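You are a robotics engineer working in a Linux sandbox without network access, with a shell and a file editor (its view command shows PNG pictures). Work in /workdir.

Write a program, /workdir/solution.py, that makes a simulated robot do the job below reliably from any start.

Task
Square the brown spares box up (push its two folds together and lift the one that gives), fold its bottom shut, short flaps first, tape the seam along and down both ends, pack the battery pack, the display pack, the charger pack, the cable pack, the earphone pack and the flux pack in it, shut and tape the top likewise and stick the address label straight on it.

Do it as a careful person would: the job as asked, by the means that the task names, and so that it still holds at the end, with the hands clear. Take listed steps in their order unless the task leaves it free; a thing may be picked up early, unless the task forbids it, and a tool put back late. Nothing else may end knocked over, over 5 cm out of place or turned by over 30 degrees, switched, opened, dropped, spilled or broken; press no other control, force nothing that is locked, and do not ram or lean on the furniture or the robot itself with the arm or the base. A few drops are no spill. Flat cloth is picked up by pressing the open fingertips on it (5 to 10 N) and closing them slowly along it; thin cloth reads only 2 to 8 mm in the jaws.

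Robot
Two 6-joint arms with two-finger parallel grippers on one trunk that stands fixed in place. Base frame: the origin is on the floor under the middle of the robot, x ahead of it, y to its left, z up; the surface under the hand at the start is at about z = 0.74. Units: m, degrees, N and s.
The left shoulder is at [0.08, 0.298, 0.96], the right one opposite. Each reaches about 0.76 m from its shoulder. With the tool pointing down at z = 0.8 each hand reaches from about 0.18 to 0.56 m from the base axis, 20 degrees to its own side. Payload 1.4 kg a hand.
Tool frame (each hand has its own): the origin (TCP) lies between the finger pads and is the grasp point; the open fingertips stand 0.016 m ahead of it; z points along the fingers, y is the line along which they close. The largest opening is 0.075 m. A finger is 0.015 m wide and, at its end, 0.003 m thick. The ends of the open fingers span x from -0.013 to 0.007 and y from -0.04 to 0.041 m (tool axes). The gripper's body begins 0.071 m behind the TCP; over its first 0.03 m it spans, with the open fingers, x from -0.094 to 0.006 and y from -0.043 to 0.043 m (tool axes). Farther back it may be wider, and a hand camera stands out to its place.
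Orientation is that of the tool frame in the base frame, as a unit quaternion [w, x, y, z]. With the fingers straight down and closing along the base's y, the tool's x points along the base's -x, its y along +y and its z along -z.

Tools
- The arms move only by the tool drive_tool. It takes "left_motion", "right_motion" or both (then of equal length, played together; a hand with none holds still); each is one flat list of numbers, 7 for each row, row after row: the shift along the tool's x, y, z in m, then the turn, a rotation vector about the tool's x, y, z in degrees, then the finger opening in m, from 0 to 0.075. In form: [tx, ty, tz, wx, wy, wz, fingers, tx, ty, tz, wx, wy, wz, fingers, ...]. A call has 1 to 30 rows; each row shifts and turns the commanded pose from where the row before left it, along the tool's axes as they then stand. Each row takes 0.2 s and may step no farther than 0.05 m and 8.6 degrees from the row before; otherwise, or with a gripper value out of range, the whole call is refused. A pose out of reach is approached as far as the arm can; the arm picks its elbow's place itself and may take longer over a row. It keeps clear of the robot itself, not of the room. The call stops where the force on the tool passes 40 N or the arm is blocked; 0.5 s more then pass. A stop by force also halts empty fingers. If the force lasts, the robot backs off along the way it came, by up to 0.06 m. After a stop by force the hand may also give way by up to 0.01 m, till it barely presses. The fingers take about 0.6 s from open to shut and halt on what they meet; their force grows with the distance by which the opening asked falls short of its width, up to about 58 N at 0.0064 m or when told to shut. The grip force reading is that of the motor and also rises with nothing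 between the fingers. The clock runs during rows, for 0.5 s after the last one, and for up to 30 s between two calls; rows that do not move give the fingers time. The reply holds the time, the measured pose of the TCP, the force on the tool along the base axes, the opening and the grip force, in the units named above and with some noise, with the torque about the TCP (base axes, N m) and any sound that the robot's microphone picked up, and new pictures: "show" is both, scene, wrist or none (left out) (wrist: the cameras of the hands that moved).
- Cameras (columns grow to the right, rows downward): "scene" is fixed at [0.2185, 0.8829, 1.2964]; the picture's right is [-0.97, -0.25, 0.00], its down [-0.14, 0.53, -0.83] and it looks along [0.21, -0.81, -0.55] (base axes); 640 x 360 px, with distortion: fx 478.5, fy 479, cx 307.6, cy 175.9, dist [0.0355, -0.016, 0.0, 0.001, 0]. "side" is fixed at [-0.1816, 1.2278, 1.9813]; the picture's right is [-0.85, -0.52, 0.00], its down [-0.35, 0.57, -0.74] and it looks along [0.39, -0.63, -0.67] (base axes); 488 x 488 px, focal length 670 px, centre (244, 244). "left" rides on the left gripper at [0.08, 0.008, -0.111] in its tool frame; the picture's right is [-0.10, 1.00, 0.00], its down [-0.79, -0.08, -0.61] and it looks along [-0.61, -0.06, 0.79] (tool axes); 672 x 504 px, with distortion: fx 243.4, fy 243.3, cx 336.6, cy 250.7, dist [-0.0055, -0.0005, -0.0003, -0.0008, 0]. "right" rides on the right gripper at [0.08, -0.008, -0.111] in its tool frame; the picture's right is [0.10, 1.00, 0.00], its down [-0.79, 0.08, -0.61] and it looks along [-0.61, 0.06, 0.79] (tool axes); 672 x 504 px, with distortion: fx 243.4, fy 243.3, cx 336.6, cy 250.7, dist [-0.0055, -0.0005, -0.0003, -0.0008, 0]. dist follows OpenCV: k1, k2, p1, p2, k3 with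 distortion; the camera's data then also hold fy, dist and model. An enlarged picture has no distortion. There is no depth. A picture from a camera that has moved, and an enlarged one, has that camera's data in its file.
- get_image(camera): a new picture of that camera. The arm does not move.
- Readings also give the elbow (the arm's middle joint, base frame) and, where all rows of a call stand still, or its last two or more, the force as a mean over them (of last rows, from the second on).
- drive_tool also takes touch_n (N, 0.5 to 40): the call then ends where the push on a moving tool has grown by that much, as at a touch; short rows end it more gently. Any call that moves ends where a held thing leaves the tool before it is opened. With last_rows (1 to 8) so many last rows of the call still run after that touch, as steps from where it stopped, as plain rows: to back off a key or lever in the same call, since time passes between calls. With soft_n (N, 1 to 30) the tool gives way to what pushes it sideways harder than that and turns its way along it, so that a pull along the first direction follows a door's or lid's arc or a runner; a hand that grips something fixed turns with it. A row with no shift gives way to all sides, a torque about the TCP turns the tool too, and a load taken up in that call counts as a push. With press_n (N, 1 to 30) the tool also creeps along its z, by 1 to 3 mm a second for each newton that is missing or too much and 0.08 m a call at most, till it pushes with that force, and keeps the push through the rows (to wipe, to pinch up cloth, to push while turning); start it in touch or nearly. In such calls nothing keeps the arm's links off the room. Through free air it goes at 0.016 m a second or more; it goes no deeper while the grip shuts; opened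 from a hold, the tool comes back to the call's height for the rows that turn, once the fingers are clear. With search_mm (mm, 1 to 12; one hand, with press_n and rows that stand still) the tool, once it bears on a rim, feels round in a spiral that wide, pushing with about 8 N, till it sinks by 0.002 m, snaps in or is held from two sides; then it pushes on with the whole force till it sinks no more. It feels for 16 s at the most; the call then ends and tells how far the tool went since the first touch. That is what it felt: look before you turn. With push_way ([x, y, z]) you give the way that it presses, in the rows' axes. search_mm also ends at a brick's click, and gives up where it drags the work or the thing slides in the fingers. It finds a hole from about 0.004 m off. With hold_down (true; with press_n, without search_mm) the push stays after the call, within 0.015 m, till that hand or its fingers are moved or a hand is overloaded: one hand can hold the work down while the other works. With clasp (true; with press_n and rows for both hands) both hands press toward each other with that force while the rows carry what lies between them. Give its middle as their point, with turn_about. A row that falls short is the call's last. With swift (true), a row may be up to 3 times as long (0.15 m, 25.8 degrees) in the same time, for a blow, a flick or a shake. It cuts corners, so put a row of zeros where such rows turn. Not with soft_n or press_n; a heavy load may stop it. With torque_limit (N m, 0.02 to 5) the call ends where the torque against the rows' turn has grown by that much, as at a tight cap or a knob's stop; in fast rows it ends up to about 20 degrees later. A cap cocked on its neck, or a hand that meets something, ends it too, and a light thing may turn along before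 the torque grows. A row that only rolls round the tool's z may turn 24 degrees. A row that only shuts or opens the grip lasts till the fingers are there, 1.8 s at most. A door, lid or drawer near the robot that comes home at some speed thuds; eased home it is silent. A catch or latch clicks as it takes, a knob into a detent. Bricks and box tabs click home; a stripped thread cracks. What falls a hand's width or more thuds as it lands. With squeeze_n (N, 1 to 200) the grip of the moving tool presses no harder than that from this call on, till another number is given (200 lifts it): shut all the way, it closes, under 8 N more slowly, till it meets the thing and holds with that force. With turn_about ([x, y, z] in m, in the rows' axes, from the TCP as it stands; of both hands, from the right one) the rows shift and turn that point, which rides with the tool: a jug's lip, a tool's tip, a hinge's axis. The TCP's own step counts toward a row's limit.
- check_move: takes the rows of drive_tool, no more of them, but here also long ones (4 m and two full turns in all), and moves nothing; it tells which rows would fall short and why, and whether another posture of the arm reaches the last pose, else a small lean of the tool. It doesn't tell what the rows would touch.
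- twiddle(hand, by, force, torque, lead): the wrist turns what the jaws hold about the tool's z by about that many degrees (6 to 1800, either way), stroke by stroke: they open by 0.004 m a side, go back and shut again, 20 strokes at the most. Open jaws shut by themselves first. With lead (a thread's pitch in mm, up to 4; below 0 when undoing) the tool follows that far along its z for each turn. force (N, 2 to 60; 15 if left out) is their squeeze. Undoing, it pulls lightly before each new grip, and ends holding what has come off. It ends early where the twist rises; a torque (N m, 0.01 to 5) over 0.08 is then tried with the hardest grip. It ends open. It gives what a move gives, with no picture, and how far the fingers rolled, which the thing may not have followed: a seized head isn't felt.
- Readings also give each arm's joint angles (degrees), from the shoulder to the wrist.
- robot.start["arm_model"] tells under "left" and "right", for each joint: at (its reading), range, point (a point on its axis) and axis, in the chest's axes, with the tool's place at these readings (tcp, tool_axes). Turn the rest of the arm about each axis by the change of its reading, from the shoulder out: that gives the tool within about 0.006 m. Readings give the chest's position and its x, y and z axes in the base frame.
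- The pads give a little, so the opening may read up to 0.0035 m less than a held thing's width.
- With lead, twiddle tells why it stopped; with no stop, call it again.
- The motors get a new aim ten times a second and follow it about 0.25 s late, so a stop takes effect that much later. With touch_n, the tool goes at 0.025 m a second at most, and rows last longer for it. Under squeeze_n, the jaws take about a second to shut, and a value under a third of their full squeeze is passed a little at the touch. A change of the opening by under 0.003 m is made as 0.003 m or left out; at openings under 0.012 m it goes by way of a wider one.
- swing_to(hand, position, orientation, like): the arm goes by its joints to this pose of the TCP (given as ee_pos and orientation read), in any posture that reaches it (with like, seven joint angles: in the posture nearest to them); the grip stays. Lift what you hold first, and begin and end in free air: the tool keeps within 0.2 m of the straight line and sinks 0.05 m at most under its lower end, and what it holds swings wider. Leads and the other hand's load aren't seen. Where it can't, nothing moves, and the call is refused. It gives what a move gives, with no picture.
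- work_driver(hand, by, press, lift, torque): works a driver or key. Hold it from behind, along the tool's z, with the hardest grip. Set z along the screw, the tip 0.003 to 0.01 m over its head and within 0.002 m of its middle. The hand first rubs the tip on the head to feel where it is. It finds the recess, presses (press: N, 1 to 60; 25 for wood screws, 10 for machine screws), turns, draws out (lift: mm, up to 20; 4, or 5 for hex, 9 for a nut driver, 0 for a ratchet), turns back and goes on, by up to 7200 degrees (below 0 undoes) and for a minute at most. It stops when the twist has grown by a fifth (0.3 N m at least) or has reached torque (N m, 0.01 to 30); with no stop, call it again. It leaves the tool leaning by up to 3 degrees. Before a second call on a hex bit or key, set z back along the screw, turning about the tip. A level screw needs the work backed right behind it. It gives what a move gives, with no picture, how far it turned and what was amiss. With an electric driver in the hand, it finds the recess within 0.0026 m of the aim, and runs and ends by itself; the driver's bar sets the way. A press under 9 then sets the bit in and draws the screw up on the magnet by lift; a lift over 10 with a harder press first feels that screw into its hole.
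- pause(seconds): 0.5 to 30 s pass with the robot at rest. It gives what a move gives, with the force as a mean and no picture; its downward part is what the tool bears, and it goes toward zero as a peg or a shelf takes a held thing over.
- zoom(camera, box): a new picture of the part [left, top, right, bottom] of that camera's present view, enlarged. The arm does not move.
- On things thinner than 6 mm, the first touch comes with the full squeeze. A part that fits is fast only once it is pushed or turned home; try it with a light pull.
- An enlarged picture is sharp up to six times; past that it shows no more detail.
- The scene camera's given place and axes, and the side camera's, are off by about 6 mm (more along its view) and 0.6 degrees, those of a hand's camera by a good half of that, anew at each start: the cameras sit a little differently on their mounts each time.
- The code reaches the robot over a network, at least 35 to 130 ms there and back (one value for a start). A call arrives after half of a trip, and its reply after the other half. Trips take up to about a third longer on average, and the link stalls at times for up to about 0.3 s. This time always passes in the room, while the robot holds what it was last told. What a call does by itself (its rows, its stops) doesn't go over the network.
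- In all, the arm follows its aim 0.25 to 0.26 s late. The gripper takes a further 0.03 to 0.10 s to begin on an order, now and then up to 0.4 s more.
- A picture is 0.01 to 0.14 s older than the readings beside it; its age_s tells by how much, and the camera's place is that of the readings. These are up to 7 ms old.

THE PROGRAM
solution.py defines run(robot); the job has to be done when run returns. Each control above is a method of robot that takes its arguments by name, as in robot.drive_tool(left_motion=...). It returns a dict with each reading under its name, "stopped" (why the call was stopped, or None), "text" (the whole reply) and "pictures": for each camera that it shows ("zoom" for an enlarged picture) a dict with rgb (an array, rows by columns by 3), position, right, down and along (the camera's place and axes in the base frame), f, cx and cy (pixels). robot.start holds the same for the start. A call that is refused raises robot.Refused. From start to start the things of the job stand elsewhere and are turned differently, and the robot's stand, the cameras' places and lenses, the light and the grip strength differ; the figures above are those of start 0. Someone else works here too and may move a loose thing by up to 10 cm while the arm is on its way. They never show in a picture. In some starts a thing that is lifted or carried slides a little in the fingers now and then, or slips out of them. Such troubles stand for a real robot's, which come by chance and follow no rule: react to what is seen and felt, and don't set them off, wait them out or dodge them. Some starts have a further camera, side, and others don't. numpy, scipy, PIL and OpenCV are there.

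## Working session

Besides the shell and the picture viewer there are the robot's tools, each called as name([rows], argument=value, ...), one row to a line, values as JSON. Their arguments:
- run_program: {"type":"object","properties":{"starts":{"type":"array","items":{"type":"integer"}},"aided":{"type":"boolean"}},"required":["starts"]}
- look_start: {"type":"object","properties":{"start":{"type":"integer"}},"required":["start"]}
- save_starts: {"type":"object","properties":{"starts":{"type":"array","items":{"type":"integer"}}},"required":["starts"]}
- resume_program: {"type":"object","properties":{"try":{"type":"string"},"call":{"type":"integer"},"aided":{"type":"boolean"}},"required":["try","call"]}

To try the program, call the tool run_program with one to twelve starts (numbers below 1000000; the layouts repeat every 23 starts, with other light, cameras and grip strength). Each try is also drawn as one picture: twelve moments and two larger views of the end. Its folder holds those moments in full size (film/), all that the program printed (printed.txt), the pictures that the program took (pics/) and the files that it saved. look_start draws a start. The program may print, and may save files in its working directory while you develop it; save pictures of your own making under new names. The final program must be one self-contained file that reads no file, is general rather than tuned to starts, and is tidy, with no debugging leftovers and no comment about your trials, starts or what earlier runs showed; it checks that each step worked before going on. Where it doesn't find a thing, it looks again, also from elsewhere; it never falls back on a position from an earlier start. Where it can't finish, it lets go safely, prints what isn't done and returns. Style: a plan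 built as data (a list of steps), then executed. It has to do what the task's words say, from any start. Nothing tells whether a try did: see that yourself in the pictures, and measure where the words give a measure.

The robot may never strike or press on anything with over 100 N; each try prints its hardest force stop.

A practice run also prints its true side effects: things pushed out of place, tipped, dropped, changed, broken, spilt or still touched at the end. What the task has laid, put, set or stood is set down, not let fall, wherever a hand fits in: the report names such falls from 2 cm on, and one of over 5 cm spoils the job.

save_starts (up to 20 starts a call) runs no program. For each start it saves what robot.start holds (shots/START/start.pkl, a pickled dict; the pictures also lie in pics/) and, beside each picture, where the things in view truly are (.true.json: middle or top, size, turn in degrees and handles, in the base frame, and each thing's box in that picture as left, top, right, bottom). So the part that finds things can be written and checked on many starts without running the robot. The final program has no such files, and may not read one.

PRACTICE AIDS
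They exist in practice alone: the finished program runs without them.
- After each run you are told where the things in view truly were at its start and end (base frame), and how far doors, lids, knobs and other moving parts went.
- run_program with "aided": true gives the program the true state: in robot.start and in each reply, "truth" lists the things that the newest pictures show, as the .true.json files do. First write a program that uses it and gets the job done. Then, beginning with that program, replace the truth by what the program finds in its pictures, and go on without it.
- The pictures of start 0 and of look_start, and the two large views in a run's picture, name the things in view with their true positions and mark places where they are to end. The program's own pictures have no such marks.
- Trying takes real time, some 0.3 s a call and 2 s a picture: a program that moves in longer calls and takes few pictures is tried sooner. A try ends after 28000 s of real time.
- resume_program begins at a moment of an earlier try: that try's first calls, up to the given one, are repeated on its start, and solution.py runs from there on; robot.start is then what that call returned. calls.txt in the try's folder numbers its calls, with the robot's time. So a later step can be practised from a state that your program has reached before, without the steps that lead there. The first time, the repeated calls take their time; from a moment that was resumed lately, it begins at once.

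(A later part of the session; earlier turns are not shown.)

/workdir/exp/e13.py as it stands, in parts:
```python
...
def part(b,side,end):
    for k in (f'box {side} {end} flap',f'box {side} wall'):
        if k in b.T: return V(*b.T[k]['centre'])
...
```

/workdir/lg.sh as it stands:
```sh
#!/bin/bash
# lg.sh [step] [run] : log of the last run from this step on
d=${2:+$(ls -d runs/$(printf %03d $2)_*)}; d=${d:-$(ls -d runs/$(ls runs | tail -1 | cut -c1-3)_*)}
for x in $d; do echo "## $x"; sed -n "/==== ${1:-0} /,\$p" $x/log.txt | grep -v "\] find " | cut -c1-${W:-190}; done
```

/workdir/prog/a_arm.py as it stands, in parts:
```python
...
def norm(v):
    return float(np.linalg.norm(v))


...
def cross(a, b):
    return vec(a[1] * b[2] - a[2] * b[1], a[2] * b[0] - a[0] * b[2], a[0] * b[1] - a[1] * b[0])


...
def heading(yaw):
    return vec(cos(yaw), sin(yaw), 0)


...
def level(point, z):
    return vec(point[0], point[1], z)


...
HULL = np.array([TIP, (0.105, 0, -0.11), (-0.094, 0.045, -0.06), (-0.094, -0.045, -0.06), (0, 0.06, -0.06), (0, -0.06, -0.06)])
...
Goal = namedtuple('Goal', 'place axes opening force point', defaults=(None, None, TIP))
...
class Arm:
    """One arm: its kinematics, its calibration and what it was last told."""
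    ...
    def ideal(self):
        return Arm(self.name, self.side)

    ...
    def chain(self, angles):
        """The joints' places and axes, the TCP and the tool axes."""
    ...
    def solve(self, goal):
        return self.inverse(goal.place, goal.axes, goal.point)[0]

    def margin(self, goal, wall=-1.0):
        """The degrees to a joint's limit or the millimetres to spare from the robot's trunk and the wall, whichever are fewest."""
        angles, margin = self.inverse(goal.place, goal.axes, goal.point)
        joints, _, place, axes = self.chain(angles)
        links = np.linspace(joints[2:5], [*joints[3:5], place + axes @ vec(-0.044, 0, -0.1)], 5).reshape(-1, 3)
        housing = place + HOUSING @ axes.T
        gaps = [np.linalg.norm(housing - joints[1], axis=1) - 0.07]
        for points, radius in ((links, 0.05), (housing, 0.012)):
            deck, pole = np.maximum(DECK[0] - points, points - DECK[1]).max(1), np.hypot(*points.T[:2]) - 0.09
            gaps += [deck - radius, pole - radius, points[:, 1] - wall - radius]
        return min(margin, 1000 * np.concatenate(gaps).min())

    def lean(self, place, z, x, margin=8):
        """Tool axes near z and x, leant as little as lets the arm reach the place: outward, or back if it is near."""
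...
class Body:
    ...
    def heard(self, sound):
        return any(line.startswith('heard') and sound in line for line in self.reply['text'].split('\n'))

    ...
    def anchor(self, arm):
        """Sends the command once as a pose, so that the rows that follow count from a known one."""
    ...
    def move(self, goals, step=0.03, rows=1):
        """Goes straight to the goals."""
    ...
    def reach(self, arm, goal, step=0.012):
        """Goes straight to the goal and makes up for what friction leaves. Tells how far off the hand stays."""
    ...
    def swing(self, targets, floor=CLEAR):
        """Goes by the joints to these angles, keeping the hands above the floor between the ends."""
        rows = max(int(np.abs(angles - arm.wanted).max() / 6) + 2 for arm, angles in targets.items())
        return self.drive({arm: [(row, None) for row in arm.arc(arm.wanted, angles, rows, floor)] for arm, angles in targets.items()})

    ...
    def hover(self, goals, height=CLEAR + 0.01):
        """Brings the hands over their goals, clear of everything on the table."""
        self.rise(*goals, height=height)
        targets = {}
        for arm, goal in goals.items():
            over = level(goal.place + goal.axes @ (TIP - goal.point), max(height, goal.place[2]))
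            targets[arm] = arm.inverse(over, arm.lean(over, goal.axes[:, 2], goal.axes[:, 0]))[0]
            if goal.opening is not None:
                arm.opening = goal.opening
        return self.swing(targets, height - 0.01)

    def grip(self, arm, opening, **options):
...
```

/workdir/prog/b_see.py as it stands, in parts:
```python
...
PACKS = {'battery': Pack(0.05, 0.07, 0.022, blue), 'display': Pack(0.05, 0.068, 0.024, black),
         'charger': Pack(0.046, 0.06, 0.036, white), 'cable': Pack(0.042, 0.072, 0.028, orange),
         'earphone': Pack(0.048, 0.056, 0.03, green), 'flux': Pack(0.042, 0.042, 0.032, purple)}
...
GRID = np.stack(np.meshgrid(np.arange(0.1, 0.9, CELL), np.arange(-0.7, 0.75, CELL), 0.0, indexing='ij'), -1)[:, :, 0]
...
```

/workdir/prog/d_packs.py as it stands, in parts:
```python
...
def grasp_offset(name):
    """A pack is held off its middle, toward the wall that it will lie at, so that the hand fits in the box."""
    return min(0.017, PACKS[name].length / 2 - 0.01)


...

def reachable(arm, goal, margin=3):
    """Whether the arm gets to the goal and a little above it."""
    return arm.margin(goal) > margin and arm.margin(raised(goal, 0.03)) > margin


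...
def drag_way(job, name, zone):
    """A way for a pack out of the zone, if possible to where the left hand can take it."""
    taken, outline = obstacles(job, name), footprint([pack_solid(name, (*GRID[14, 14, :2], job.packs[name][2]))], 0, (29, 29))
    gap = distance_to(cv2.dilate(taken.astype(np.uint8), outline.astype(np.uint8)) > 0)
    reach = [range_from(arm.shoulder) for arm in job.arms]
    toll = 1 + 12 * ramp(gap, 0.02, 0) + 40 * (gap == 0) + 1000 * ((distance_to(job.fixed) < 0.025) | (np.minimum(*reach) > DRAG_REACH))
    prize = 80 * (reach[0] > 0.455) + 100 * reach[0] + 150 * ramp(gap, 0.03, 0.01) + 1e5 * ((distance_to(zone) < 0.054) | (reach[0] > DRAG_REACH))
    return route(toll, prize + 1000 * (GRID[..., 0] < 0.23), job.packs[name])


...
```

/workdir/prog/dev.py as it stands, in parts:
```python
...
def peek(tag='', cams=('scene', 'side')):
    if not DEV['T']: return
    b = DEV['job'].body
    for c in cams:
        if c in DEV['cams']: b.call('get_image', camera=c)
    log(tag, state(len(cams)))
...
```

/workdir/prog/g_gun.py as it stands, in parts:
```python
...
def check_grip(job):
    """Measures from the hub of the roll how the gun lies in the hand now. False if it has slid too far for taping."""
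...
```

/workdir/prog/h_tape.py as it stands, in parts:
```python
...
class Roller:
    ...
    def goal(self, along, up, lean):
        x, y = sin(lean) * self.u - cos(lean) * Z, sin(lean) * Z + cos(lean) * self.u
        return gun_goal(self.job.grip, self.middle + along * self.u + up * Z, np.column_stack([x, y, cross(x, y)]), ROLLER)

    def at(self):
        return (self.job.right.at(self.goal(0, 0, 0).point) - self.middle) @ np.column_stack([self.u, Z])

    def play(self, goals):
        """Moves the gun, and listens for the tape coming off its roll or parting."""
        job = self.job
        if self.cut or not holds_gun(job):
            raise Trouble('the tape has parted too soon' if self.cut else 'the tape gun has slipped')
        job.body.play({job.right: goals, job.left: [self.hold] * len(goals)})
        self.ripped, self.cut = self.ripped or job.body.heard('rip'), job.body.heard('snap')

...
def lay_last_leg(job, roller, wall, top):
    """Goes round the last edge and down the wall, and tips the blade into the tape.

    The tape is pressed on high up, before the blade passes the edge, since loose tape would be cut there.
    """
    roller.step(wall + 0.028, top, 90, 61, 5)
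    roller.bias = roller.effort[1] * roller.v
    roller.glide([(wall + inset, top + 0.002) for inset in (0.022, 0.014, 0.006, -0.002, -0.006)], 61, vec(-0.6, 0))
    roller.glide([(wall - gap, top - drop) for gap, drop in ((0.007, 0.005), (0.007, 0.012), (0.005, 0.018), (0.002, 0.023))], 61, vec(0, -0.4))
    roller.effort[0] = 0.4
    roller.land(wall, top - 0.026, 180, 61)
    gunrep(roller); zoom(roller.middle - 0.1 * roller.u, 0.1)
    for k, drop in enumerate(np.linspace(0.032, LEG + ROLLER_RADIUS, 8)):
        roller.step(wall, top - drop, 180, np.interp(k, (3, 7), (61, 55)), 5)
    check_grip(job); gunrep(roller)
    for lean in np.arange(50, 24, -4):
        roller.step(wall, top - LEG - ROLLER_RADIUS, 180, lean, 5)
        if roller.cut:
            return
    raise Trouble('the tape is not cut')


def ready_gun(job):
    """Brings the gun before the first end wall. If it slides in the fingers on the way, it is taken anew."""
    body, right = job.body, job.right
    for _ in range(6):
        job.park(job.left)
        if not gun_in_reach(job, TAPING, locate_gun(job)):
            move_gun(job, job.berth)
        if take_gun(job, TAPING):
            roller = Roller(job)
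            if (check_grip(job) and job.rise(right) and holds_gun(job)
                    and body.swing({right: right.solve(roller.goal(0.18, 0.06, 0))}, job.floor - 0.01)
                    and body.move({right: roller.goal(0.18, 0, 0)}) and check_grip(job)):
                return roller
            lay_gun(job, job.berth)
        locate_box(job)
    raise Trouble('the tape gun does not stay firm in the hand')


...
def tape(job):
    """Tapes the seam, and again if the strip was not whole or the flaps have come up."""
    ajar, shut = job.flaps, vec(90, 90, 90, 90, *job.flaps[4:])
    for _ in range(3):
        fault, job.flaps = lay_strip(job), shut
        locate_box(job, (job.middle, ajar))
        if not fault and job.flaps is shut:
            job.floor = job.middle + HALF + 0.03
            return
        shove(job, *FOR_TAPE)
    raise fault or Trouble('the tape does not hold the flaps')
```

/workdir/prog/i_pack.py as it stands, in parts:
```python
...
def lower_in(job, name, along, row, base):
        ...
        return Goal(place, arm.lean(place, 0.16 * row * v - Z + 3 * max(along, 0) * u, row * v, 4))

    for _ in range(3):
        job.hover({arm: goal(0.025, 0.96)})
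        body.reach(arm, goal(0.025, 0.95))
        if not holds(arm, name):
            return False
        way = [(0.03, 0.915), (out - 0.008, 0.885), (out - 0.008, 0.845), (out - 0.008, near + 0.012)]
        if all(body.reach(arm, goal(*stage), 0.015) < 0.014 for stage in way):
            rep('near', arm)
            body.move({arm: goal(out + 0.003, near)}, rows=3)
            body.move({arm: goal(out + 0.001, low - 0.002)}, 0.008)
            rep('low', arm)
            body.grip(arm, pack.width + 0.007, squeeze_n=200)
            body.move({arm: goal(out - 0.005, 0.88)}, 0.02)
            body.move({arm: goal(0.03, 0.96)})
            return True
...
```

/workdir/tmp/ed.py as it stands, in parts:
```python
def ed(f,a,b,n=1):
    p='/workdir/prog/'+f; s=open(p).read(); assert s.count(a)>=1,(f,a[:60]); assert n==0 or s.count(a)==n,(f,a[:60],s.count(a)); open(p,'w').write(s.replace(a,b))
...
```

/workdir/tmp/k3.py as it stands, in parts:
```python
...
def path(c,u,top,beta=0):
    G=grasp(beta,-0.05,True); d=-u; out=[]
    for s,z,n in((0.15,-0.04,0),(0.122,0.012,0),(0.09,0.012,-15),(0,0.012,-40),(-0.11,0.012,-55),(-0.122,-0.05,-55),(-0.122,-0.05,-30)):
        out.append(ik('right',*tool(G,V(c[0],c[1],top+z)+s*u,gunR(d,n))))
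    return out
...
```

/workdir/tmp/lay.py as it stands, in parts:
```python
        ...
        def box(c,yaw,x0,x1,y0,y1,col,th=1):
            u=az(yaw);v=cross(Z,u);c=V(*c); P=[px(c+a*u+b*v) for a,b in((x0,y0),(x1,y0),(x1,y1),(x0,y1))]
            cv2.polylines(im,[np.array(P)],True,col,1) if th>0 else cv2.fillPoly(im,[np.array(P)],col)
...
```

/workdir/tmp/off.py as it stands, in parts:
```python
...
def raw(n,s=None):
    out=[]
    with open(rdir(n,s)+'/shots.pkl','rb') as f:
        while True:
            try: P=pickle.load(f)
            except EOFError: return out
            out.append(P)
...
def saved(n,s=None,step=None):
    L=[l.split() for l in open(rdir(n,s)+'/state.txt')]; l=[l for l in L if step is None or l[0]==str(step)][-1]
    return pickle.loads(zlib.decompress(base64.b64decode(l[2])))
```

```bash
cd /workdir && W=420 ./lg.sh 0
```

```text
## runs/087_start7
[0] ==== 0 probe  clock 0
[4] {'stopped': None, 'text': "left hand would fall short: row 2 (row 2: the arm would meet the robot's body; short by 0.008 m and 0.0 degrees; no clear posture reaches the last pose from here)", 'left hand would fall short': "row 2 (row 2: the arm would meet the robot's body; short by 0.008 m and 0.0 degrees; no clear posture reaches the last pose from here)", 'truth': [{'name': 'brown spares box', 'centre': [0.36, 
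[4] (0.29 40 40 every row is in reach)
[4] 90 -20 (0.19 -1 29 left hand would fall short: row 2 (row 2: the arm would meet the robot's body; short by 0.008 m and 0.0 degrees; no clear posture reaches the last pose from her)
[4] 90 0 (0.22 0 17 left hand would fall short: row 2 (row 2: the arm would meet the robot's body; short by 0.007 m and 0.0 degrees; no clear posture reaches the last pose from her)
[4] 90 20 (0.24 -20 3 left hand would fall short: row 2 (row 2: the arm would meet the robot's body; short by 0.013 m and 0.0 degrees; no clear posture reaches the last pose from her)
[4] 135 -20 (0.18 -5 32 left hand would fall short: row 2 (row 2: the arm would meet the robot's body; short by 0.009 m and 0.0 degrees; no clear posture reaches the last pose from her)
[4] 135 0 (0.2 -12 19 left hand would fall short: row 2 (row 2: the arm would meet the robot's body; short by 0.012 m and 0.0 degrees; no clear posture reaches the last pose from her)
[4] 135 20 (0.26 -35 12 left hand would fall short: row 2 (row 2: the arm would meet the robot's body; short by 0.01 m and 0.0 degrees; no clear posture reaches the last pose from here)
[4] 180 -20 (0.18 -11 34 every row is in reach)
[4] 180 0 (0.2 -17 20 left hand would fall short: row 2 (row 2: the arm would meet the robot's body; short by 0.003 m and 0.0 degrees; no clear posture reaches the last pose from her)
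[4] 180 20 (0.29 -28 20 left hand would fall short: row 2 (row 2: the arm would meet the robot's body; short by 0.018 m and 0.0 degrees; no clear posture reaches the last pose from her)
[4] -90 -20 (0.19 -1 27 left hand would fall short: row 2 (row 2: the arm would meet the robot's body; short by 0.008 m and 0.0 degrees; no clear posture reaches the last pose from her)
[4] -90 0 (0.22 0 15 left hand would fall short: row 2 (row 2: the arm would meet the robot's body; short by 0.007 m and 0.0 degrees; no clear posture reaches the last pose from her)
[4] -90 20 (0.24 -20 0 left hand would fall short: row 2 (row 2: the arm would meet the robot's body; short by 0.013 m and 0.0 degrees; no clear posture reaches the last pose from her)
[4] done T: c= front=[0.36, 0.105, 0.742] yaw=-90.0 tilt=0 th=[2.0]  cpu 0.2469
```

```bash
cd /workdir && cat >> tmp/off.py <<'E'
def arms_of(S):
    A=Arm('left',1),Arm('right',-1)
    for a,d in zip(A,S['arms']): a.__dict__.update(d)
    return A
E
python3 - <<'E'
exec(open('/workdir/tmp/off.py').read())
for s,k,name,row in ((11,12,'battery',1),(17,16,'earphone',-1),(17,12,'battery',1),(20,12,'battery',1),(20,16,'earphone',-1)):
    S=saved(85,s,k); arm=arms_of(S)[0]; box=S['job']['box']; u=heading(box[2]); v=cross(Z,u); pack=PACKS[name]
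    out=0.069-pack.length/2+grasp_offset(name); print(s,name,box,arm.errors[:6].round(1))
    for a,z in ((0.025,0.95),(0.03,0.915),(out-.008,0.885),(out-.008,0.845)):
        p=level(box,z)+0.063*u+a*row*v; ax=arm.lean(p,0.16*row*v-Z+0.189*u,row*v,4); g=Goal(p,ax)
        print('  ',p.round(3),arm.solve(g).round(),round(arm.margin(g)),(ax[:,2]@np.c_[u,v]).round(2))
E
grep -h "near l\|low l" runs/085_start{3,6,20,21,17}/log.txt | cut -c1-100 | awk 'NR%12==1||NR%12==2||NR%12==9||NR%12==10'
```

```text
11 battery [  0.4487   0.0466 -32.5694  92.4299] [-0.1  0.6  0.2  0.8  0.9  0. ]
   [0.515 0.034 0.95 ] [ 39.  50.  41.  76. 100. -84.] 9 [0.26 0.16]
   [0.518 0.038 0.915] [ 38.  56.  38.  78. 100. -85.] 6 [0.18 0.16]
   [0.525 0.049 0.885] [ 37.  53.  49.  69.  99. -86.] 19 [0.18 0.16]
   [0.525 0.049 0.845] [ 37.  54.  57.  60.  99. -86.] 29 [0.18 0.16]
17 earphone [  0.3962  -0.027  -38.5067  92.7593] [ 0.1  0.5  0.  -0.8  1.6 -1. ]
   [ 0.43  -0.086  0.95 ] [38. 48. 43. 74. 80. 90.] 12 [ 0.26 -0.16]
   [ 0.427 -0.09   0.915] [39. 54. 40. 76. 81. 90.] 9 [ 0.18 -0.16]
   [ 0.414 -0.105  0.885] [41. 53. 49. 67. 81. 93.] 20 [ 0.18 -0.16]
   [ 0.414 -0.105  0.845] [41. 53. 58. 59. 81. 93.] 24 [ 0.18 -0.16]
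17 battery [  0.3967  -0.0272 -38.3581  92.7804] [ 0.1  0.5  0.  -0.8  1.6 -1. ]
   [ 0.462 -0.047  0.95 ] [ 49.  49.  42.  73. 101. -79.] 11 [0.3  0.15]
   [ 0.465 -0.043  0.915] [ 48.  54.  40.  75. 101. -80.] 8 [0.22 0.15]
   [ 0.473 -0.033  0.885] [ 47.  56.  43.  72. 100. -81.] 12 [0.18 0.16]
   [ 0.473 -0.033  0.845] [ 47.  56.  53.  63. 100. -81.] 25 [0.18 0.16]
20 battery [  0.3982  -0.0124 -35.7566  92.8418] [ 0.   0.1  0.4 -3.8 -0.5  0.2]
   [ 0.464 -0.029  0.95 ] [ 47.  50.  41.  74. 102. -79.] 10 [0.3  0.15]
   [ 0.467 -0.025  0.915] [ 46.  55.  38.  76. 101. -79.] 7 [0.22 0.15]
   [ 0.474 -0.014  0.885] [ 45.  57.  42.  72. 100. -81.] 11 [0.18 0.16]
   [ 0.474 -0.014  0.845] [ 45.  57.  52.  63. 100. -81.] 21 [0.18 0.16]
20 earphone [  0.3979  -0.0116 -35.716   92.5399] [ 0.   0.1  0.4 -3.8 -0.5  0.2]
   [ 0.434 -0.069  0.95 ] [36. 49. 43. 73. 81. 90.] 11 [ 0.26 -0.16]
   [ 0.432 -0.073  0.915] [37. 54. 40. 75. 81. 91.] 8 [ 0.18 -0.16]
   [ 0.42  -0.089  0.885] [39. 53. 49. 67. 82. 93.] 17 [ 0.18 -0.16]
   [ 0.42  -0.089  0.845] [39. 54. 57. 58. 82. 93.] 25 [ 0.18 -0.16]
[533] near l tip [0.477 -0.024 0.799] e [-0 -1 -3] F (2.7 -4.4 -0.8) g 0.0497
[535] low l tip [0.486 -0.021 0.773] e [4 -4 14] F (-0.6 -0.5 5.5) g 0.0497
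[698] near l tip [0.422 -0.098 0.808] e [0 -0 -1] F (0.8 -0.8 0.7) g 0.0468
[700] low l tip [0.417 -0.111 0.777] e [1 -5 10] F (0.1 0.1 5.1) g 0.0468
[635] near l tip [0.473 -0.041 0.803] e [-1 1 3] F (-4 4.1 -0.7) g 0.0495
[637] low l tip [0.48 -0.034 0.772] e [2 0 13] F (-0.9 0.5 4.5) g 0.0495
[826] near l tip [0.414 -0.116 0.808] e [-1 1 -0] F (0.6 -0.2 0.9) g 0.0468
[828] low l tip [0.409 -0.123 0.775] e [0 -1 8] F (-2.6 1.8 3) g 0.0468
[570] near l tip [0.473 -0.014 0.801] e [-1 0 -0] F (0.7 -0.2 0.4) g 0.0495
[572] low l tip [0.484 -0.007 0.773] e [4 -0 14] F (-2 0.3 5.7) g 0.0495
[765] near l tip [0.42 -0.087 0.806] e [-0 3 -5] F (-4 2.7 -0.5) g 0.0466
[767] low l tip [0.416 -0.101 0.776] e [1 -5 9] F (0.4 0.9 4.9) g 0.0466
[596] near l tip [0.477 -0.026 0.799] e [1 -2 -5] F (1.9 -3.2 -1) g 0.0497
[598] low l tip [0.485 -0.021 0.774] e [5 -3 15] F (-2 0.7 6.2) g 0.0497
[787] near l tip [0.42 -0.098 0.8] e [2 2 -11] F (5.9 -3.2 -1) g 0.0467
[789] low l tip [0.416 -0.111 0.777] e [1 -4 10] F (-2.3 2 5.1) g 0.0467
[592] near l tip [0.472 -0.032 0.8] e [-2 1 -2] F (-6 6.5 -0.7) g 0.0497
[594] low l tip [0.48 -0.026 0.772] e [2 -0 13] F (-0.9 0.5 4.4) g 0.0497
```

```bash
cd /workdir && python3 - <<'E'
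exec(open('/workdir/tmp/off.py').read())
np.set_printoptions(precision=2)
for s in (3,7,11,17,20):
    R=raw(85,s)
    for nm in ('left','right'):
        L=[];E=[];N=[]
        for P in R:
            if P['cam']==nm and not P['zoom']:
                a=P['arms'][nm]
                if a['load']: continue
                lead=a['sent']-(a['wanted']-a['errors'][:6]); L.append(np.sign(np.round(lead,1))); E.append(a['sent']-a['reading']); N.append(P['n'])
        L=np.array(L);E=np.array(E)
        p=np.array([np.median(E[L[:,j]>0,j]) for j in range(6)]); m=np.array([np.median(E[L[:,j]<0,j]) for j in range(6)])
        res=E-np.where(L>0,p,m); res[L==0]=0
        print(s,nm[0],'F',(p-m)/2,'bias',(p+m)/2,'mad',np.median(abs(res),0)*1.5, 'bad',[n for n,r in zip(N,res) if abs(r).max()>2.2][:8])
E
```

```text
3 l F [0.36 0.87 0.91 0.84 0.94 0.8 ] bias [-0.06  0.07 -0.7   0.42  0.09 -0.28] mad [0.16 0.3  0.4  0.43 0.29 0.25] bad []
3 r F [0.25 0.75 0.73 0.91 1.04 0.79] bias [-0.19 -0.03 -0.98  1.83 -0.13 -0.17] mad [0.2  0.5  1.67 2.24 0.26 0.23] bad [12, 37, 40, 51, 74, 83, 145, 176]
7 l F [0.22 0.79 0.82 0.99 0.91 0.65] bias [-0.37  0.05  0.09 -0.33 -0.13 -0.32] mad [0.28 0.32 0.64 0.53 0.29 0.29] bad [583, 585, 591, 593, 602, 604, 611, 613]
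7 r F [0.27 0.86 0.93 0.89 1.   0.75] bias [-0.17 -0.26  0.17 -0.31 -0.21 -0.37] mad [0.2  0.37 0.34 0.36 0.27 0.28] bad []
11 l F [0.29 0.95 0.78 0.77 0.89 0.71] bias [-0.14  0.3  -0.66  0.13 -0.03 -0.11] mad [0.2  0.34 0.43 0.32 0.32 0.25] bad []
11 r F [0.24 0.93 0.93 0.95 0.98 0.64] bias [-0.33  0.21 -0.23  0.04 -0.33 -0.36] mad [0.19 0.23 0.36 0.42 0.26 0.23] bad []
17 l F [0.17 0.74 0.79 0.78 0.97 0.64] bias [ 0.02  0.1  -0.28 -0.08  0.    0.11] mad [0.25 0.28 0.3  0.31 0.27 0.32] bad []
17 r F [0.38 0.78 0.78 0.77 0.85 0.76] bias [ 0.11 -0.13  0.05 -0.09  0.11  0.19] mad [0.15 0.24 0.23 0.32 0.32 0.19] bad []
20 l F [0.38 0.83 0.84 0.79 0.86 0.7 ] bias [-0.23 -0.16 -0.17  0.09 -0.13 -0.51] mad [0.19 0.43 0.33 0.47 0.31 0.3 ] bad []
20 r F [0.24 0.82 0.83 0.76 0.98 0.65] bias [-0.15  0.03 -0.34  0.19 -0.21 -0.19] mad [0.2  0.23 0.32 0.51 0.26 0.24] bad []
```

```bash
cd /workdir && cat tmp/ed.py && python3 - <<'E'
exec(open('tmp/ed.py').read())
import inspect
A='a_arm.py'
E
grep -n "adrift\|anchor" prog/*.py; cat prog/e_square.py
```

```text
def ed(f,a,b,n=1):
    p='/workdir/prog/'+f; s=open(p).read(); assert s.count(a)>=1,(f,a[:60]); assert n==0 or s.count(a)==n,(f,a[:60],s.count(a)); open(p,'w').write(s.replace(a,b))
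def func(f,name,text):
    import re
    p='/workdir/prog/'+f; s=open(p).read(); m=re.search(r'^def '+name+r'\(.*?(?=^\n\n\S|\Z)',s,re.S|re.M); assert m,name
    open(p,'w').write(s[:m.start()]+text.strip('\n')+'\n'+s[m.end():])
prog/a_arm.py:115:        self.load, self.bulk, self.adrift, self.cast = None, HULL, True, np.zeros(3)
prog/a_arm.py:242:            arm.sent, arm.wanted, arm.adrift = arm.reading, arm.angles, True
prog/a_arm.py:256:    def anchor(self, arm):
prog/a_arm.py:263:            arm.adrift = False
prog/a_arm.py:350:            if done and arm.adrift:
prog/a_arm.py:351:                self.anchor(arm)


# ---------------------------------------------------------------- squaring the box up

FOLD = (LENGTH + WIDTH) / 2
STILTS, UPRIGHT = TABLE + FLAP + HALF, TABLE + CARD / 2 + HALF
CROSSWISE, FOR_TAPE = (0.41, 0.02, -80), (0.455, -0.01, -31)


def flat_place(job):
    """Where the flat box is best opened: well on the table, with room for a finger beside the tape gun."""
    taken = footprint(placed(GUN_OUTLINE, *job.gun))
    for y in np.arange(-0.01, 0.15, 0.005):
        pose = vec(max(0.405, job.edge + 0.1), y, -87)
        if not (taken & footprint(placed([brick(-FOLD, FOLD, -0.125, 0.125, 0, 0), brick(0, FOLD + 0.03, -0.04, 0.04, 0, 0)], *pose), 0.012)).any():
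            break
    return pose


def work_zone(job):
    """The part of the table that the box and the hands need."""
    target = flat_place(job)
    swept = [solid for pose in np.linspace(job.box[:3], target, 6)[1:] for solid in lying_tube(*pose, 2)]
    return footprint(swept, 0.008) | (range_from(level(target, 0) - (FOLD + 0.02) * heading(target[2])) < 0.065) | (GRID[..., 1] < 0.23)


def make_room(job):
    clear_zone(job, work_zone(job))


def locate_lying(job, shear=2):
    """Measures the place, yaw and shear of the box while it lies on a long wall."""
    views, guess = [], vec(*job.box[:3], shear)
    for attempt in range(3):
        corners = lying_tube(*guess).reshape(-1, 3)[::7]
        for _ in range(1 + attempt):
            views += job.look({arm: corners if attempt == 0 else patch(0.2, 0.66, -0.26, 0.3) for arm in job.arms}, views)
        if attempt:
            guess[:3] = find_shape(plan_view(views, brown, TABLE + 0.008), lying_tube(0, 0, 0, 2), range(-150, 30, 4))[0]
        fits = [align(views, lying_tube, guess + vec(0, 0, 0, more), (0.02, 0.02, 5, 15), brown, (40, 30, 22, 14, 8, 5, 3, 3))
                for more in ((0,) if shear == 2 else (0, -20, 20, 2 - shear))]
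        fit = max(fits, key=lambda fit: fit.share)
        log('lying', fit.values, fit.share, fit.count, state(2))
        if fit.share > 0.6:
            job.box = fit.values
            return job.box
    raise Trouble('the box is not to be seen')


def slide_flat(job):
    """Slides the flat box to its place with a fingertip of each hand, aiming past it since the fingers give."""
    target = flat_place(job)
    for attempt in range(8):
        pose = locate_lying(job)[:3]
        change = target - pose
        if norm(change[:2]) < 0.012 + 0.002 * attempt and abs(change[2]) < 4 + attempt:
            return
        change *= min(1, 40 / max(abs(change[2]), 1))
        change += np.clip(0.6 * change, (-0.008, -0.008, -4), (0.008, 0.008, 4))
        paths = {arm: [] for arm in job.arms}
        for k in np.linspace(0, 1, int(norm(change[:2]) / 0.012 + abs(change[2]) / 5) + 3):
            for arm in job.arms:
                out = heading(90 * arm.side + (k - 0.5) * change[2])
                place = level(pose + k * change, TABLE + 0.009) + 0.095 * out
                paths[arm].append(Goal(place, arm.lean(place, 0.25 * X - Z - 0.4 * out, -X), 0))
        if job.hover({arm: path[0] for arm, path in paths.items()}) and job.body.move({arm: raised(path[0], 0.015) for arm, path in paths.items()}):
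            slide(job.body, paths, 5 + attempt / 2)
            job.box[:3] = pose + change
        job.rise(*job.arms)
    raise Trouble('the flat box does not slide')


def folds(job):
    """The box's left fold and its hinge on the table, and the ways along and across it."""
    x, y, yaw, shear = job.box
    u = heading(yaw)
    middle = vec(x, y, TABLE + CARD) - WIDTH / 2 * cos(shear) * u
    return middle - LENGTH / 2 * u, middle + LENGTH / 2 * u, u, cross(Z, u)


def stop_at_fold(fold, u, v):
    """The left fingertip as a stop at the left fold."""
    return Goal(level(fold, TABLE) - 0.004 * u, frame(sin(42) * u - cos(42) * Z + 0.1 * v, -v), 0)


def shifted(goal, by, **changes):
    return goal._replace(place=goal.place + by, **changes)


def touch_down(job, goals):
    """Brings fingertips down on the table, and tells how high it is to each of them."""
    job.hover(goals)
    job.body.move({arm: raised(goal, 0.015) for arm, goal in goals.items()})
    job.body.move({arm: raised(goal, -0.004) for arm, goal in goals.items()}, 0.005)
    return [np.clip(arm.at()[2] - TABLE, -0.005, 0.005) for arm in goals]


def crack(job):
    """Pushes the two folds together and lifts the right one as it gives, till the end walls are upright."""
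    body, left, right = job.body, job.left, job.right
    fold, hinge, u, v = folds(job)
    stop, push = stop_at_fold(fold, u, v), Goal(level(hinge, TABLE) + (WIDTH + 0.005) * u, frame(0.08 * v - Z, -v), 0)
    ground = touch_down(job, {left: shifted(stop, -0.014 * u), right: shifted(push, 0.014 * u)})
    stop, push = raised(stop, ground[0]), raised(push, ground[1] + 0.003)
    body.move({left: shifted(stop, 0.002 * Z - 0.014 * u), right: shifted(push, 0.001 * Z + 0.014 * u)}, rows=2)
    body.move({left: raised(stop, 0.001), right: push}, 0.005)

    def squeeze(angle, force, rows=2):
        place = hinge + (WIDTH + 0.003) * (cos(angle) * u + sin(angle) * Z) + (ground[1] - 0.004) * Z
        way = unit(place - stop.place)
        return body.move({left: stop._replace(force=force * (way @ u) * u - (4 + 0.3 * force) * Z),
                          right: Goal(place, right.lean(place, 0.08 * v - Z, -v, 2), 0, 0.4 * Z - force * way)}, rows=rows)

    squeeze(1, 6)
    squeeze(12, 6, 4)
    span = norm(right.at() - left.at())
    for force in (12, 16, 19, 22, 25, 28, 31, 31):
        squeeze(np.interp(force, (12, 22), (14, 22)), force, 3)
        rep(f'F{force} {(span - norm(right.at() - left.at())) * 1000:.1f}', right); peek()
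        given = norm(right.at() - left.at()) < span + 0.0013 - 0.00056 * force
        if given:
            break
    extra, angle = 0, 12
    for _ in range(16 * given):
        reach = right.at() - (left.at() - stop.place) @ u * u - hinge
        last, angle = angle, atan(reach[2] + 0.004, reach @ u)
        if angle > 92 or angle < 10:
            break
        extra = np.clip(extra + 0.15 * (10 - (angle - last)), -3, 8)
        squeeze(angle + 10, np.interp(angle, (14, 25, 60, 95), (force, 0.6 * force, 6, 5)) + extra)
        log('arc', angle, norm(reach), extra)
    body.pause(3)
    for back in np.arange(angle - 10, 35, -12) if given else (3,):
        squeeze(back, np.interp(back, (3, 30, 60, 90), (3, -6, 0, 2)))
    body.move({left: shifted(stop, 0.004 * Z - 0.01 * u), right: right.goal()._replace(place=right.at() + 0.03 * u)})
    body.move({left: shifted(stop, 0.05 * Z - 0.04 * u)})
    job.rise(left, right)
    job.box[:2] += (WIDTH / 2 * (cos(45) - 1) * u)[:2]
    job.box[3] = 45


def overbend(job, most):
    """Takes the raised fold between two fingers and bends the walls past square, since they spring back."""
    body, left, right = job.body, job.left, job.right
    fold, hinge, u, v = folds(job)

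    def notch(angle, force=0, slope=None, off=0):
        tilt = np.interp(angle, (0, 90, 145), (45, 40, 22))
        corner = hinge + WIDTH * (cos(angle) * u + sin(angle) * Z) + 0.0035 * (u + Z)
        upper = corner - 0.033 * (cos(tilt) + sin(tilt) / np.tan(np.radians(max(angle, 90 - tilt)))) * u
        place, way = upper + 0.0165 * (cos(tilt) * u - sin(tilt) * Z), unit(corner - fold)
        way = way if slope is None else cos(slope) * u + sin(slope) * Z
        return Goal(place + off * way, right.lean(place, 0.15 * v - cos(tilt) * Z - sin(tilt) * u, -v), 0.03, -force * way)

    stop, start = stop_at_fold(fold, u, v), job.box[3]
    job.hover({right: notch(start, off=0.05)})
    stop = raised(stop, touch_down(job, {left: shifted(stop, -0.014 * u)})[0])
    body.move({left: shifted(stop, 0.002 * Z - 0.014 * u), right: notch(start, off=0.04)}, rows=2)
    body.move({left: raised(stop, 0.001), right: notch(start, off=0.012)}, 0.008)
    body.move({left: stop._replace(force=-5 * Z), right: notch(start, 2)}, 0.006)
    rep('nest'); peek()
    angles = np.arange(start, 108, 4)
    body.play({left: [stop._replace(force=3 * u - 7 * Z)] * len(angles), right: [notch(angle, 4.5) for angle in angles]})
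    rep('108'); peek()
    body.move({right: notch(108, 7, 62)}, rows=2)
    body.move({left: shifted(stop, 0.003 * Z - 0.005 * u)})
    body.move({left: shifted(stop, 0.1 * Z - 0.15 * u)}, 0.025)
    rep('free'); peek()
    body.play({right: [notch(angle, 6, 62) for angle in np.linspace(108, most, 12)]})
    rep('most', right); peek()
    zoom(hinge, 0.3)
    body.pause(9)
    peek()
    body.play({right: [notch(angle, np.interp(angle, (90, most), (0, 4)), 62) for angle in np.linspace(most, 88, 12)]
               + [notch(88, off=off) for off in (0.02, 0.04)]})
    job.rise(left, right)
    job.box[:2] += (WIDTH / 2 * (cos(90) - cos(start)) * u)[:2]
    job.box[3] = 90


def square_up(job):
    most = 140
    for _ in range(6):
        if job.box[3] < 25:
            job.floor = LOW_CLEAR
            slide_flat(job)
            job.floor = 0.92
            crack(job)
        else:
            overbend(job, most)
            most += 4
        if locate_lying(job, job.box[3])[3] > 84:
            return
    raise Trouble('the box does not stay square')


def clasp(job, middle, yaw, gap=0.0, force=0.0):
    """Goals for the two shut hands against the end walls."""
    u, goals = heading(yaw), {}
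    for arm in job.arms:
        inward = arm.side * u
        place = middle - (LENGTH / 2 + CARD + gap) * inward
        goals[arm] = Goal(place, arm.lean(place, 0.68 * inward - 0.7 * Z + 0.22 * cross(Z, u), cross(u, Z)), 0, force * inward)
    return goals


def take_between(job, middle, yaw, force):
    job.hover(clasp(job, middle, yaw, 0.035))
    job.body.move(clasp(job, middle, yaw, 0.014))
    job.body.move(clasp(job, middle, yaw), 0.005)
    job.body.move(clasp(job, middle, yaw, 0, force), rows=3)


def let_go(job, middle, yaw):
    job.body.move(clasp(job, middle, yaw, 0.004), rows=2)
    job.body.move(clasp(job, middle, yaw, 0.035), 0.012)
    job.rise(*job.arms)


def raising(job, target, dip, along, swing, rows):
    """Goals for a hand that takes the upper flap at the near end and tips the box up onto its far end at the target.

    The hand begins dipped so far below level, so far along the flap's edge, and swung so far in the flap's plane.
    """
    goals = []
    for k in np.linspace(0, 1, rows):
        pitch, pose = dip + (88 - dip) * k, job.box[:3] + (target - job.box[:3]) * min(k / 0.7, 1)
        u, v = heading(pose[2]), heading(pose[2] + 90)
        height = (2 * HALF + FLAP) * sin(90 * k) + (WIDTH + 1.5 * CARD) * cos(90 * k) + np.interp(k, (0, 0.15, 0.7, 1), (0, 0.025, 0.02, 0.011))
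        hinge, inward = level(pose, TABLE + height) + along * u + (k * (HALF + WIDTH / 2) - HALF) * v, cos(pitch) * v - sin(pitch) * Z
        axes = frame(cos(swing) * inward + sin(swing) * u, -u)
        if not goals:
            goals = [Goal(hinge - FLAP * v + 0.016 * cross(u, inward) + depth * inward, axes, 0.06) for depth in (-0.018, 0.032)]
        goals.append(Goal(hinge - 0.05 * inward + 0.008 * (1 - k) * v, axes, 0))
    return goals


def plan_raising(job):
    """The place and the goals for tipping the box up, with the flattest hand that the left arm can manage."""
    ways = product((0.06, 0.1, 0.14), (27, 34, 41, 48), (0, 0.03, -0.03, 0.06, -0.06), range(-10, 41, 10))
    for y, *grasp in sorted(ways, key=lambda way: 200 * way[0] + way[1] + 150 * abs(way[2]) + abs(way[3]) / 10):
        target = vec(max(job.edge + 0.1, 0.37), y, -80)
        if all(job.left.margin(goal) > 3 for goal in raising(job, target, *grasp, 4)):
            log('raising', y, grasp)
            return target, raising(job, target, *grasp, 22)
    raise Trouble('the flap of the box is out of reach')


def stand_up(job):
    """Pinches the upper bottom flap and tips the open box up by it."""
    body, left = job.body, job.left
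    for _ in range(4):
        target, (before, inside, *path) = plan_raising(job)
        job.park(job.right)
        job.rise(left)
        left.opening = before.opening
        if body.swing({left: left.solve(raised(before, 0.06))}, 0.92) and body.reach(left, before) < 0.01 and body.reach(left, inside) < 0.01:
            zoom(inside.place, 0.12)
            for k, opening in ((0.3, 0.045), (0.6, 0.03), (0.9, 0.016), (1, 0)):
                body.play({left: [shifted(inside, k * (path[0].place - inside.place), opening=opening)]})
            rep('pinched', left); peek(); zoom(inside.place, 0.12)
            if all((body.play({left: part}), peek('up'))[0] for part in (path[:8], path[8:15], path[15:])):
                job.box[:3], job.middle = target, STILTS
            rep('stood', left)
        job.floor = 1.0
        body.grip(left, 0.05)
        body.move({left: shifted(left.goal(), -0.035 * left.axes[:, 2])}, 0.015)
        job.rise(left)
        left.opening = 0
        locate_box(job, (STILTS if job.middle is None else None, job.flaps))
        if job.middle == STILTS:
            return
        if job.box[3] < 84:
            square_up(job)
    raise Trouble('the box does not stand up')


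def locate_box(job, *others):
    """Measures the place, yaw and shear of the squared box. The others are ways (middle, flaps) in which it may also stand."""
    views, stances = [], ((job.middle, job.flaps), *others)
    for attempt in range(4):
        corners, guesses = np.concatenate(job.box_outline())[::7], [job.box] * len(stances)
        for _ in range(2):
            views += job.look({arm: corners if attempt < 2 else patch(0.2, 0.7, -0.3, 0.3) for arm in job.arms}, views)
        if attempt:
            image = plan_view(views, brown, TABLE) * plan_view(views, brown, TABLE + 0.09) * (range_from(job.box) < 0.35)
            yaws = job.box[2] + np.arange(-5, 6) * 8 if attempt == 1 else range(-140, 40, 8)
            guesses = [vec(*find_shape(image, [np.concatenate(box_shape(*stance, 0, 0, 0, 90))], yaws)[0], 90) for stance in stances]
        fits = [(align(views, partial(box_shape, *stance), guess, (0.02, 0.02, 8, 8), brown, (40, 30, 22, 14, 8, 5, 3, 3)), stance)
                for stance, guess in zip(stances, guesses)]
        fit, stance = max(fits, key=lambda pair: pair[0].share)
        log('standing', fit.values, [f.share for f, _ in fits], fit.count, state(2))
        if fit.share > 0.6:
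            job.box, (job.middle, job.flaps) = fit.values, stance
            return job.box
    raise Trouble('the box is not to be seen')
```

```bash
cd /workdir && python3 - <<'E'
exec(open('tmp/ed.py').read())
A='a_arm.py'
ed(A,"self.load, self.bulk, self.adrift, self.cast = None, HULL, True, np.zeros(3)","self.load, self.bulk, self.cast = None, HULL, np.zeros(3)")
ed(A,"arm.sent, arm.wanted, arm.adrift = arm.reading, arm.angles, True","arm.sent, arm.wanted = arm.reading, arm.angles")
ed(A,"""            arm.adrift = False
""","")
ed(A,"            if done and arm.adrift:","            if done and np.abs(arm.sent - arm.reading).max() > 2.2:")
ed(A,"""        return self.swing(targets, height - 0.01)
""","""        done = self.swing(targets, height - 0.01)
        for arm in goals if done else ():
            self.anchor(arm)
        return done
""")
ed(A,"""        joints, _, place, axes = self.chain(angles)
        links""","""        joints, _, place, axes = self.ideal().chain(angles - self.errors[:6])
        links""")
ed(A,"(housing, 0.012)","(housing, 0.018)")
ed('d_packs.py',"1000 * (GRID[..., 0] < 0.23)","1000 * (GRID[..., 0] < 0.27)")
ed('d_packs.py',"def reachable(arm, goal, margin=3)","def reachable(arm, goal, margin=4)")
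ed('i_pack.py',"""        if all(body.reach(arm, goal(*stage), 0.015) < 0.014 for stage in way):""","""        if all(gets_to(goal(*stage)) for stage in way):""")
ed('i_pack.py',"""    for _ in range(3):
        job.hover({arm: goal(0.025, 0.96)})
        body.reach(arm, goal(0.025, 0.95))
""","""    def gets_to(stage):
        body.reach(arm, stage, 0.015)
        miss = arm.at() - stage.place
        return max(norm(miss[:2]), miss[2]) < 0.013

    for _ in range(3):
        job.hover({arm: goal(0.025, 0.96)})
""")
H='h_tape.py'
ed(H,'''        """Moves the gun, and listens for the tape coming off its roll or parting."""''','''        """Moves the gun, and listens for the tape coming off its roll or parting. Low on the walls it may part."""''')
ed(H,"""        self.ripped, self.cut = self.ripped or job.body.heard('rip'), job.body.heard('snap')""","""        self.ripped, self.cut = self.ripped or job.body.heard('rip'), job.body.heard('snap') and self.at()[1] > -0.031""")
ed(H,"""        if roller.cut:
            return""","""        if job.body.heard('snap'):
            return""")
ed(H,"""                    and body.swing({right: right.solve(roller.goal(0.18, 0.06, 0))}, job.floor - 0.01)
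                    and body.move({right: roller.goal(0.18, 0, 0)}) and check_grip(job)):
                return roller
""","""                    and body.swing({right: right.solve(roller.goal(0.18, 0.06, 0))}, job.floor - 0.01)):
                body.anchor(right)
                if body.move({right: roller.goal(0.18, 0, 0)}) and check_grip(job):
                    return roller
""")
ed('e_square.py',"""            if all((body.play({left: part}), peek('up'))[0] for part in (path[:8], path[8:15], path[15:])):""","""            if body.play({left: path}):""")
E
cat prog/j_label.py; ./build.py
```

```text
# ---------------------------------------------------------------- the label

PINCH, LABEL_HALF, LABEL_ASIDE = vec(-0.042, 0.02, 0), 0.0574, 0.03


def pinch(middle, yaw, swing, tilt, side):
    """The goal at the near end of a label with this middle and yaw, the hand turned by swing and dipped by tilt."""
    way = heading(yaw - swing)
    return Goal(middle + rotation(yaw * Z) @ PINCH, frame(cos(tilt) * way - sin(tilt) * Z, side * cross(Z, way)))


def label_place(job):
    """Where the label belongs, on the far flap beside the seam, and its yaw there."""
    middle, u, v = rim(job, 0.003)
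    return middle + LABEL_ASIDE * v, yaw_of(-u)


def peel_label(job):
    """Pinches the label's free end and peels it off its feeder. Tells the hand's swing and side."""
    body, arm = job.body, job.right
    job.label = job.sight(arm, LABEL_SHAPE, white, job.label, range(-180, 0, 10), job.table & (GRID[..., 1] < job.wall + 0.26))
    middle, yaw, (target, turn) = level(job.label, TABLE + 0.0757), job.label[2] + 90, label_place(job)
    ways = [(swing, tilt, side) for swing in range(-30, 71, 10) for tilt in (25, 32, 40, 48) for side in (-1, 1)]
    for swing, tilt, side in sorted(ways, key=lambda way: abs(way[0] - 4) + 2 * way[1]):
        goal, laid = pinch(middle, yaw, swing, tilt, side)._replace(opening=0.04), pinch(target, turn, swing, 22, side)
        before, after = shifted(goal, -0.035 * goal.axes[:, 2]), shifted(goal, 0.07 * Z - 0.025 * heading(yaw), opening=0)
        if all(arm.margin(stage, job.wall) > 3 for stage in (goal, before, after, raised(before, 0.1), laid, raised(laid, 0.1))):
            break
    else:
        raise Trouble('the label is out of reach')
    log('pinch', job.label, swing, tilt, side)
    job.rise(arm)
    arm.opening = 0.04
    if body.swing({arm: arm.solve(raised(before, 0.1))}, 0.9) and body.reach(arm, before, 0.02) < 0.01 and body.reach(arm, goal) < 0.008:
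        body.grip(arm, 0, squeeze_n=200)
        labrep('shut')
        body.move({arm: shifted(goal, 0.02 * Z - 0.012 * heading(yaw), opening=0)}, 0.008)
        body.move({arm: after}, 0.01)
        labrep('after')
    body.move({arm: raised(arm.goal(), 0.09)}, 0.02)
    return swing, side


def see_label(job, views, end, yaw, pitch, doubt):
    """Fits the middle of the label's pinched end, its yaw, its pitch and its roll."""
    def sheet(x, y, z, yaw, pitch, roll):
        axes = rotation(yaw * Z) @ rotation(pitch * Y) @ rotation(roll * X)
        return [vec(x, y, z) + brick(0, 2 * LABEL_HALF, -0.0382, 0.0382, 0, 0.0003) @ axes.T]

    fit = align(views, sheet, (*end, yaw, pitch, 0), (0.01, 0.01, 0.004 * doubt, 8, 10 * doubt, 10 * doubt), white, (40, 30, 22, 14, 8, 5, 3, 3), spacing=4)
    log('label', fit[:4], 'expected', end, yaw)
    return fit


def lay_label(job, swing, side):
    """Lays the held label on the box from its free end on, holds it there and draws the fingers off it.

    False if no label is in the hand.
    """
    body, left, right = job.body, job.left, job.right
    target, turn = label_place(job)
    way, views = heading(turn), []
    goal = pinch(target + 0.09 * Z, turn, swing, 22, side)
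    body.swing({right: right.solve(raised(goal, 0.03))}, 0.95)
    body.reach(right, goal)
    for _ in range(2):
        views += job.look({left: patch(-0.06, 0.06, -0.08, 0.08, 0.04) + target}, views, 0.97)
    end = target + 0.097 * Z - LABEL_HALF * way
    fit = see_label(job, views, end, turn, 32, 1)
    labrep('held')
    if fit.share < 0.5:
        return False
    spin = rotation(wrap(turn - fit.values[3]) * Z)
    goal = Goal(level(end + spin @ (goal.place - fit.values[:3]), target[2]), spin @ goal.axes)
    finger = Goal(target, left.lean(target + 0.02 * Z, -Z - 0.3 * way, cross(Z, way)), 0)
    job.hover({left: shifted(finger, 0.07 * way)})
    for height, ahead in ((0.065, 0.016), (0.05, 0.014), (0.035, 0.007), (0.022, 0.003), (0.012, 0)):
        body.reach(right, shifted(goal, height * Z + ahead * way))
    labrep('laid')
    body.move({left: shifted(finger, 0.04 * way + 0.02 * Z)})
    for along in (0.04, 0.015, -0.005):
        body.move({left: shifted(finger, along * way + 0.012 * Z)}, 0.015)
        press_down(job, shifted(finger, along * way), [(0, force, 0) for force in (0, 3, 7)])
        if along > 0:
            body.move({left: shifted(finger, along * way + 0.012 * Z)}, rows=2)
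    labrep('pressed')
    body.move({right: raised(goal, 0.016)._replace(opening=0.016)}, rows=4)
    labrep('open')
    body.move({right: shifted(goal, 0.02 * Z - 0.04 * goal.axes[:, 2] * FLAT)}, 0.006)
    labrep('out')
    body.move({left: raised(finger, 0.015), right: raised(right.goal(), 0.08)}, 0.02)
    job.park(right)
    return True


def stick_label(job):
    for _ in range(3):
        if lay_label(job, *peel_label(job)):
            return
        job.body.grip(job.right, 0.04)
    raise Trouble('the label does not come off its feeder')


def smooth_label(job):
    """Dabs the label down all over and checks that it lies flat and straight."""
    left, (target, turn), views = job.left, label_place(job), []
    way, across = heading(turn), heading(turn + 90)
    for aside, ahead in ((0, -1), (0.026, 1), (-0.026, -1)):
        places = target + aside * across + ahead * np.linspace(-0.048, 0.048, 6)[:, None] * way
        dabs = [Goal(place, left.lean(place + 0.02 * Z, -Z - 0.15 * way, across), 0) for place in places]
        job.body.move({left: raised(dabs[0], 0.015)})
        job.body.play({left: [raised(dab, height)._replace(force=-force * Z) for dab in dabs
                              for height, force in ((0.014, 0), (0.004, 0), (0, 5), (0, 7), (0, 7), (0.004, 0), (0.014, 0))]})
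        labrep('lane')
    locate_box(job)
    target, turn = label_place(job)
    for _ in range(2):
        views += job.look({left: patch(-0.06, 0.06, -0.08, 0.08, 0) + target}, views)
    fit = see_label(job, views, target - LABEL_HALF * heading(turn), turn, 0, 0.1)
    job.park(*job.arms)
    labrep('end')
    if fit.share < 0.6 or abs(wrap(fit.values[3] - job.box[2], 180)) > 6:
        raise Trouble('the label does not lie flat and straight')
```

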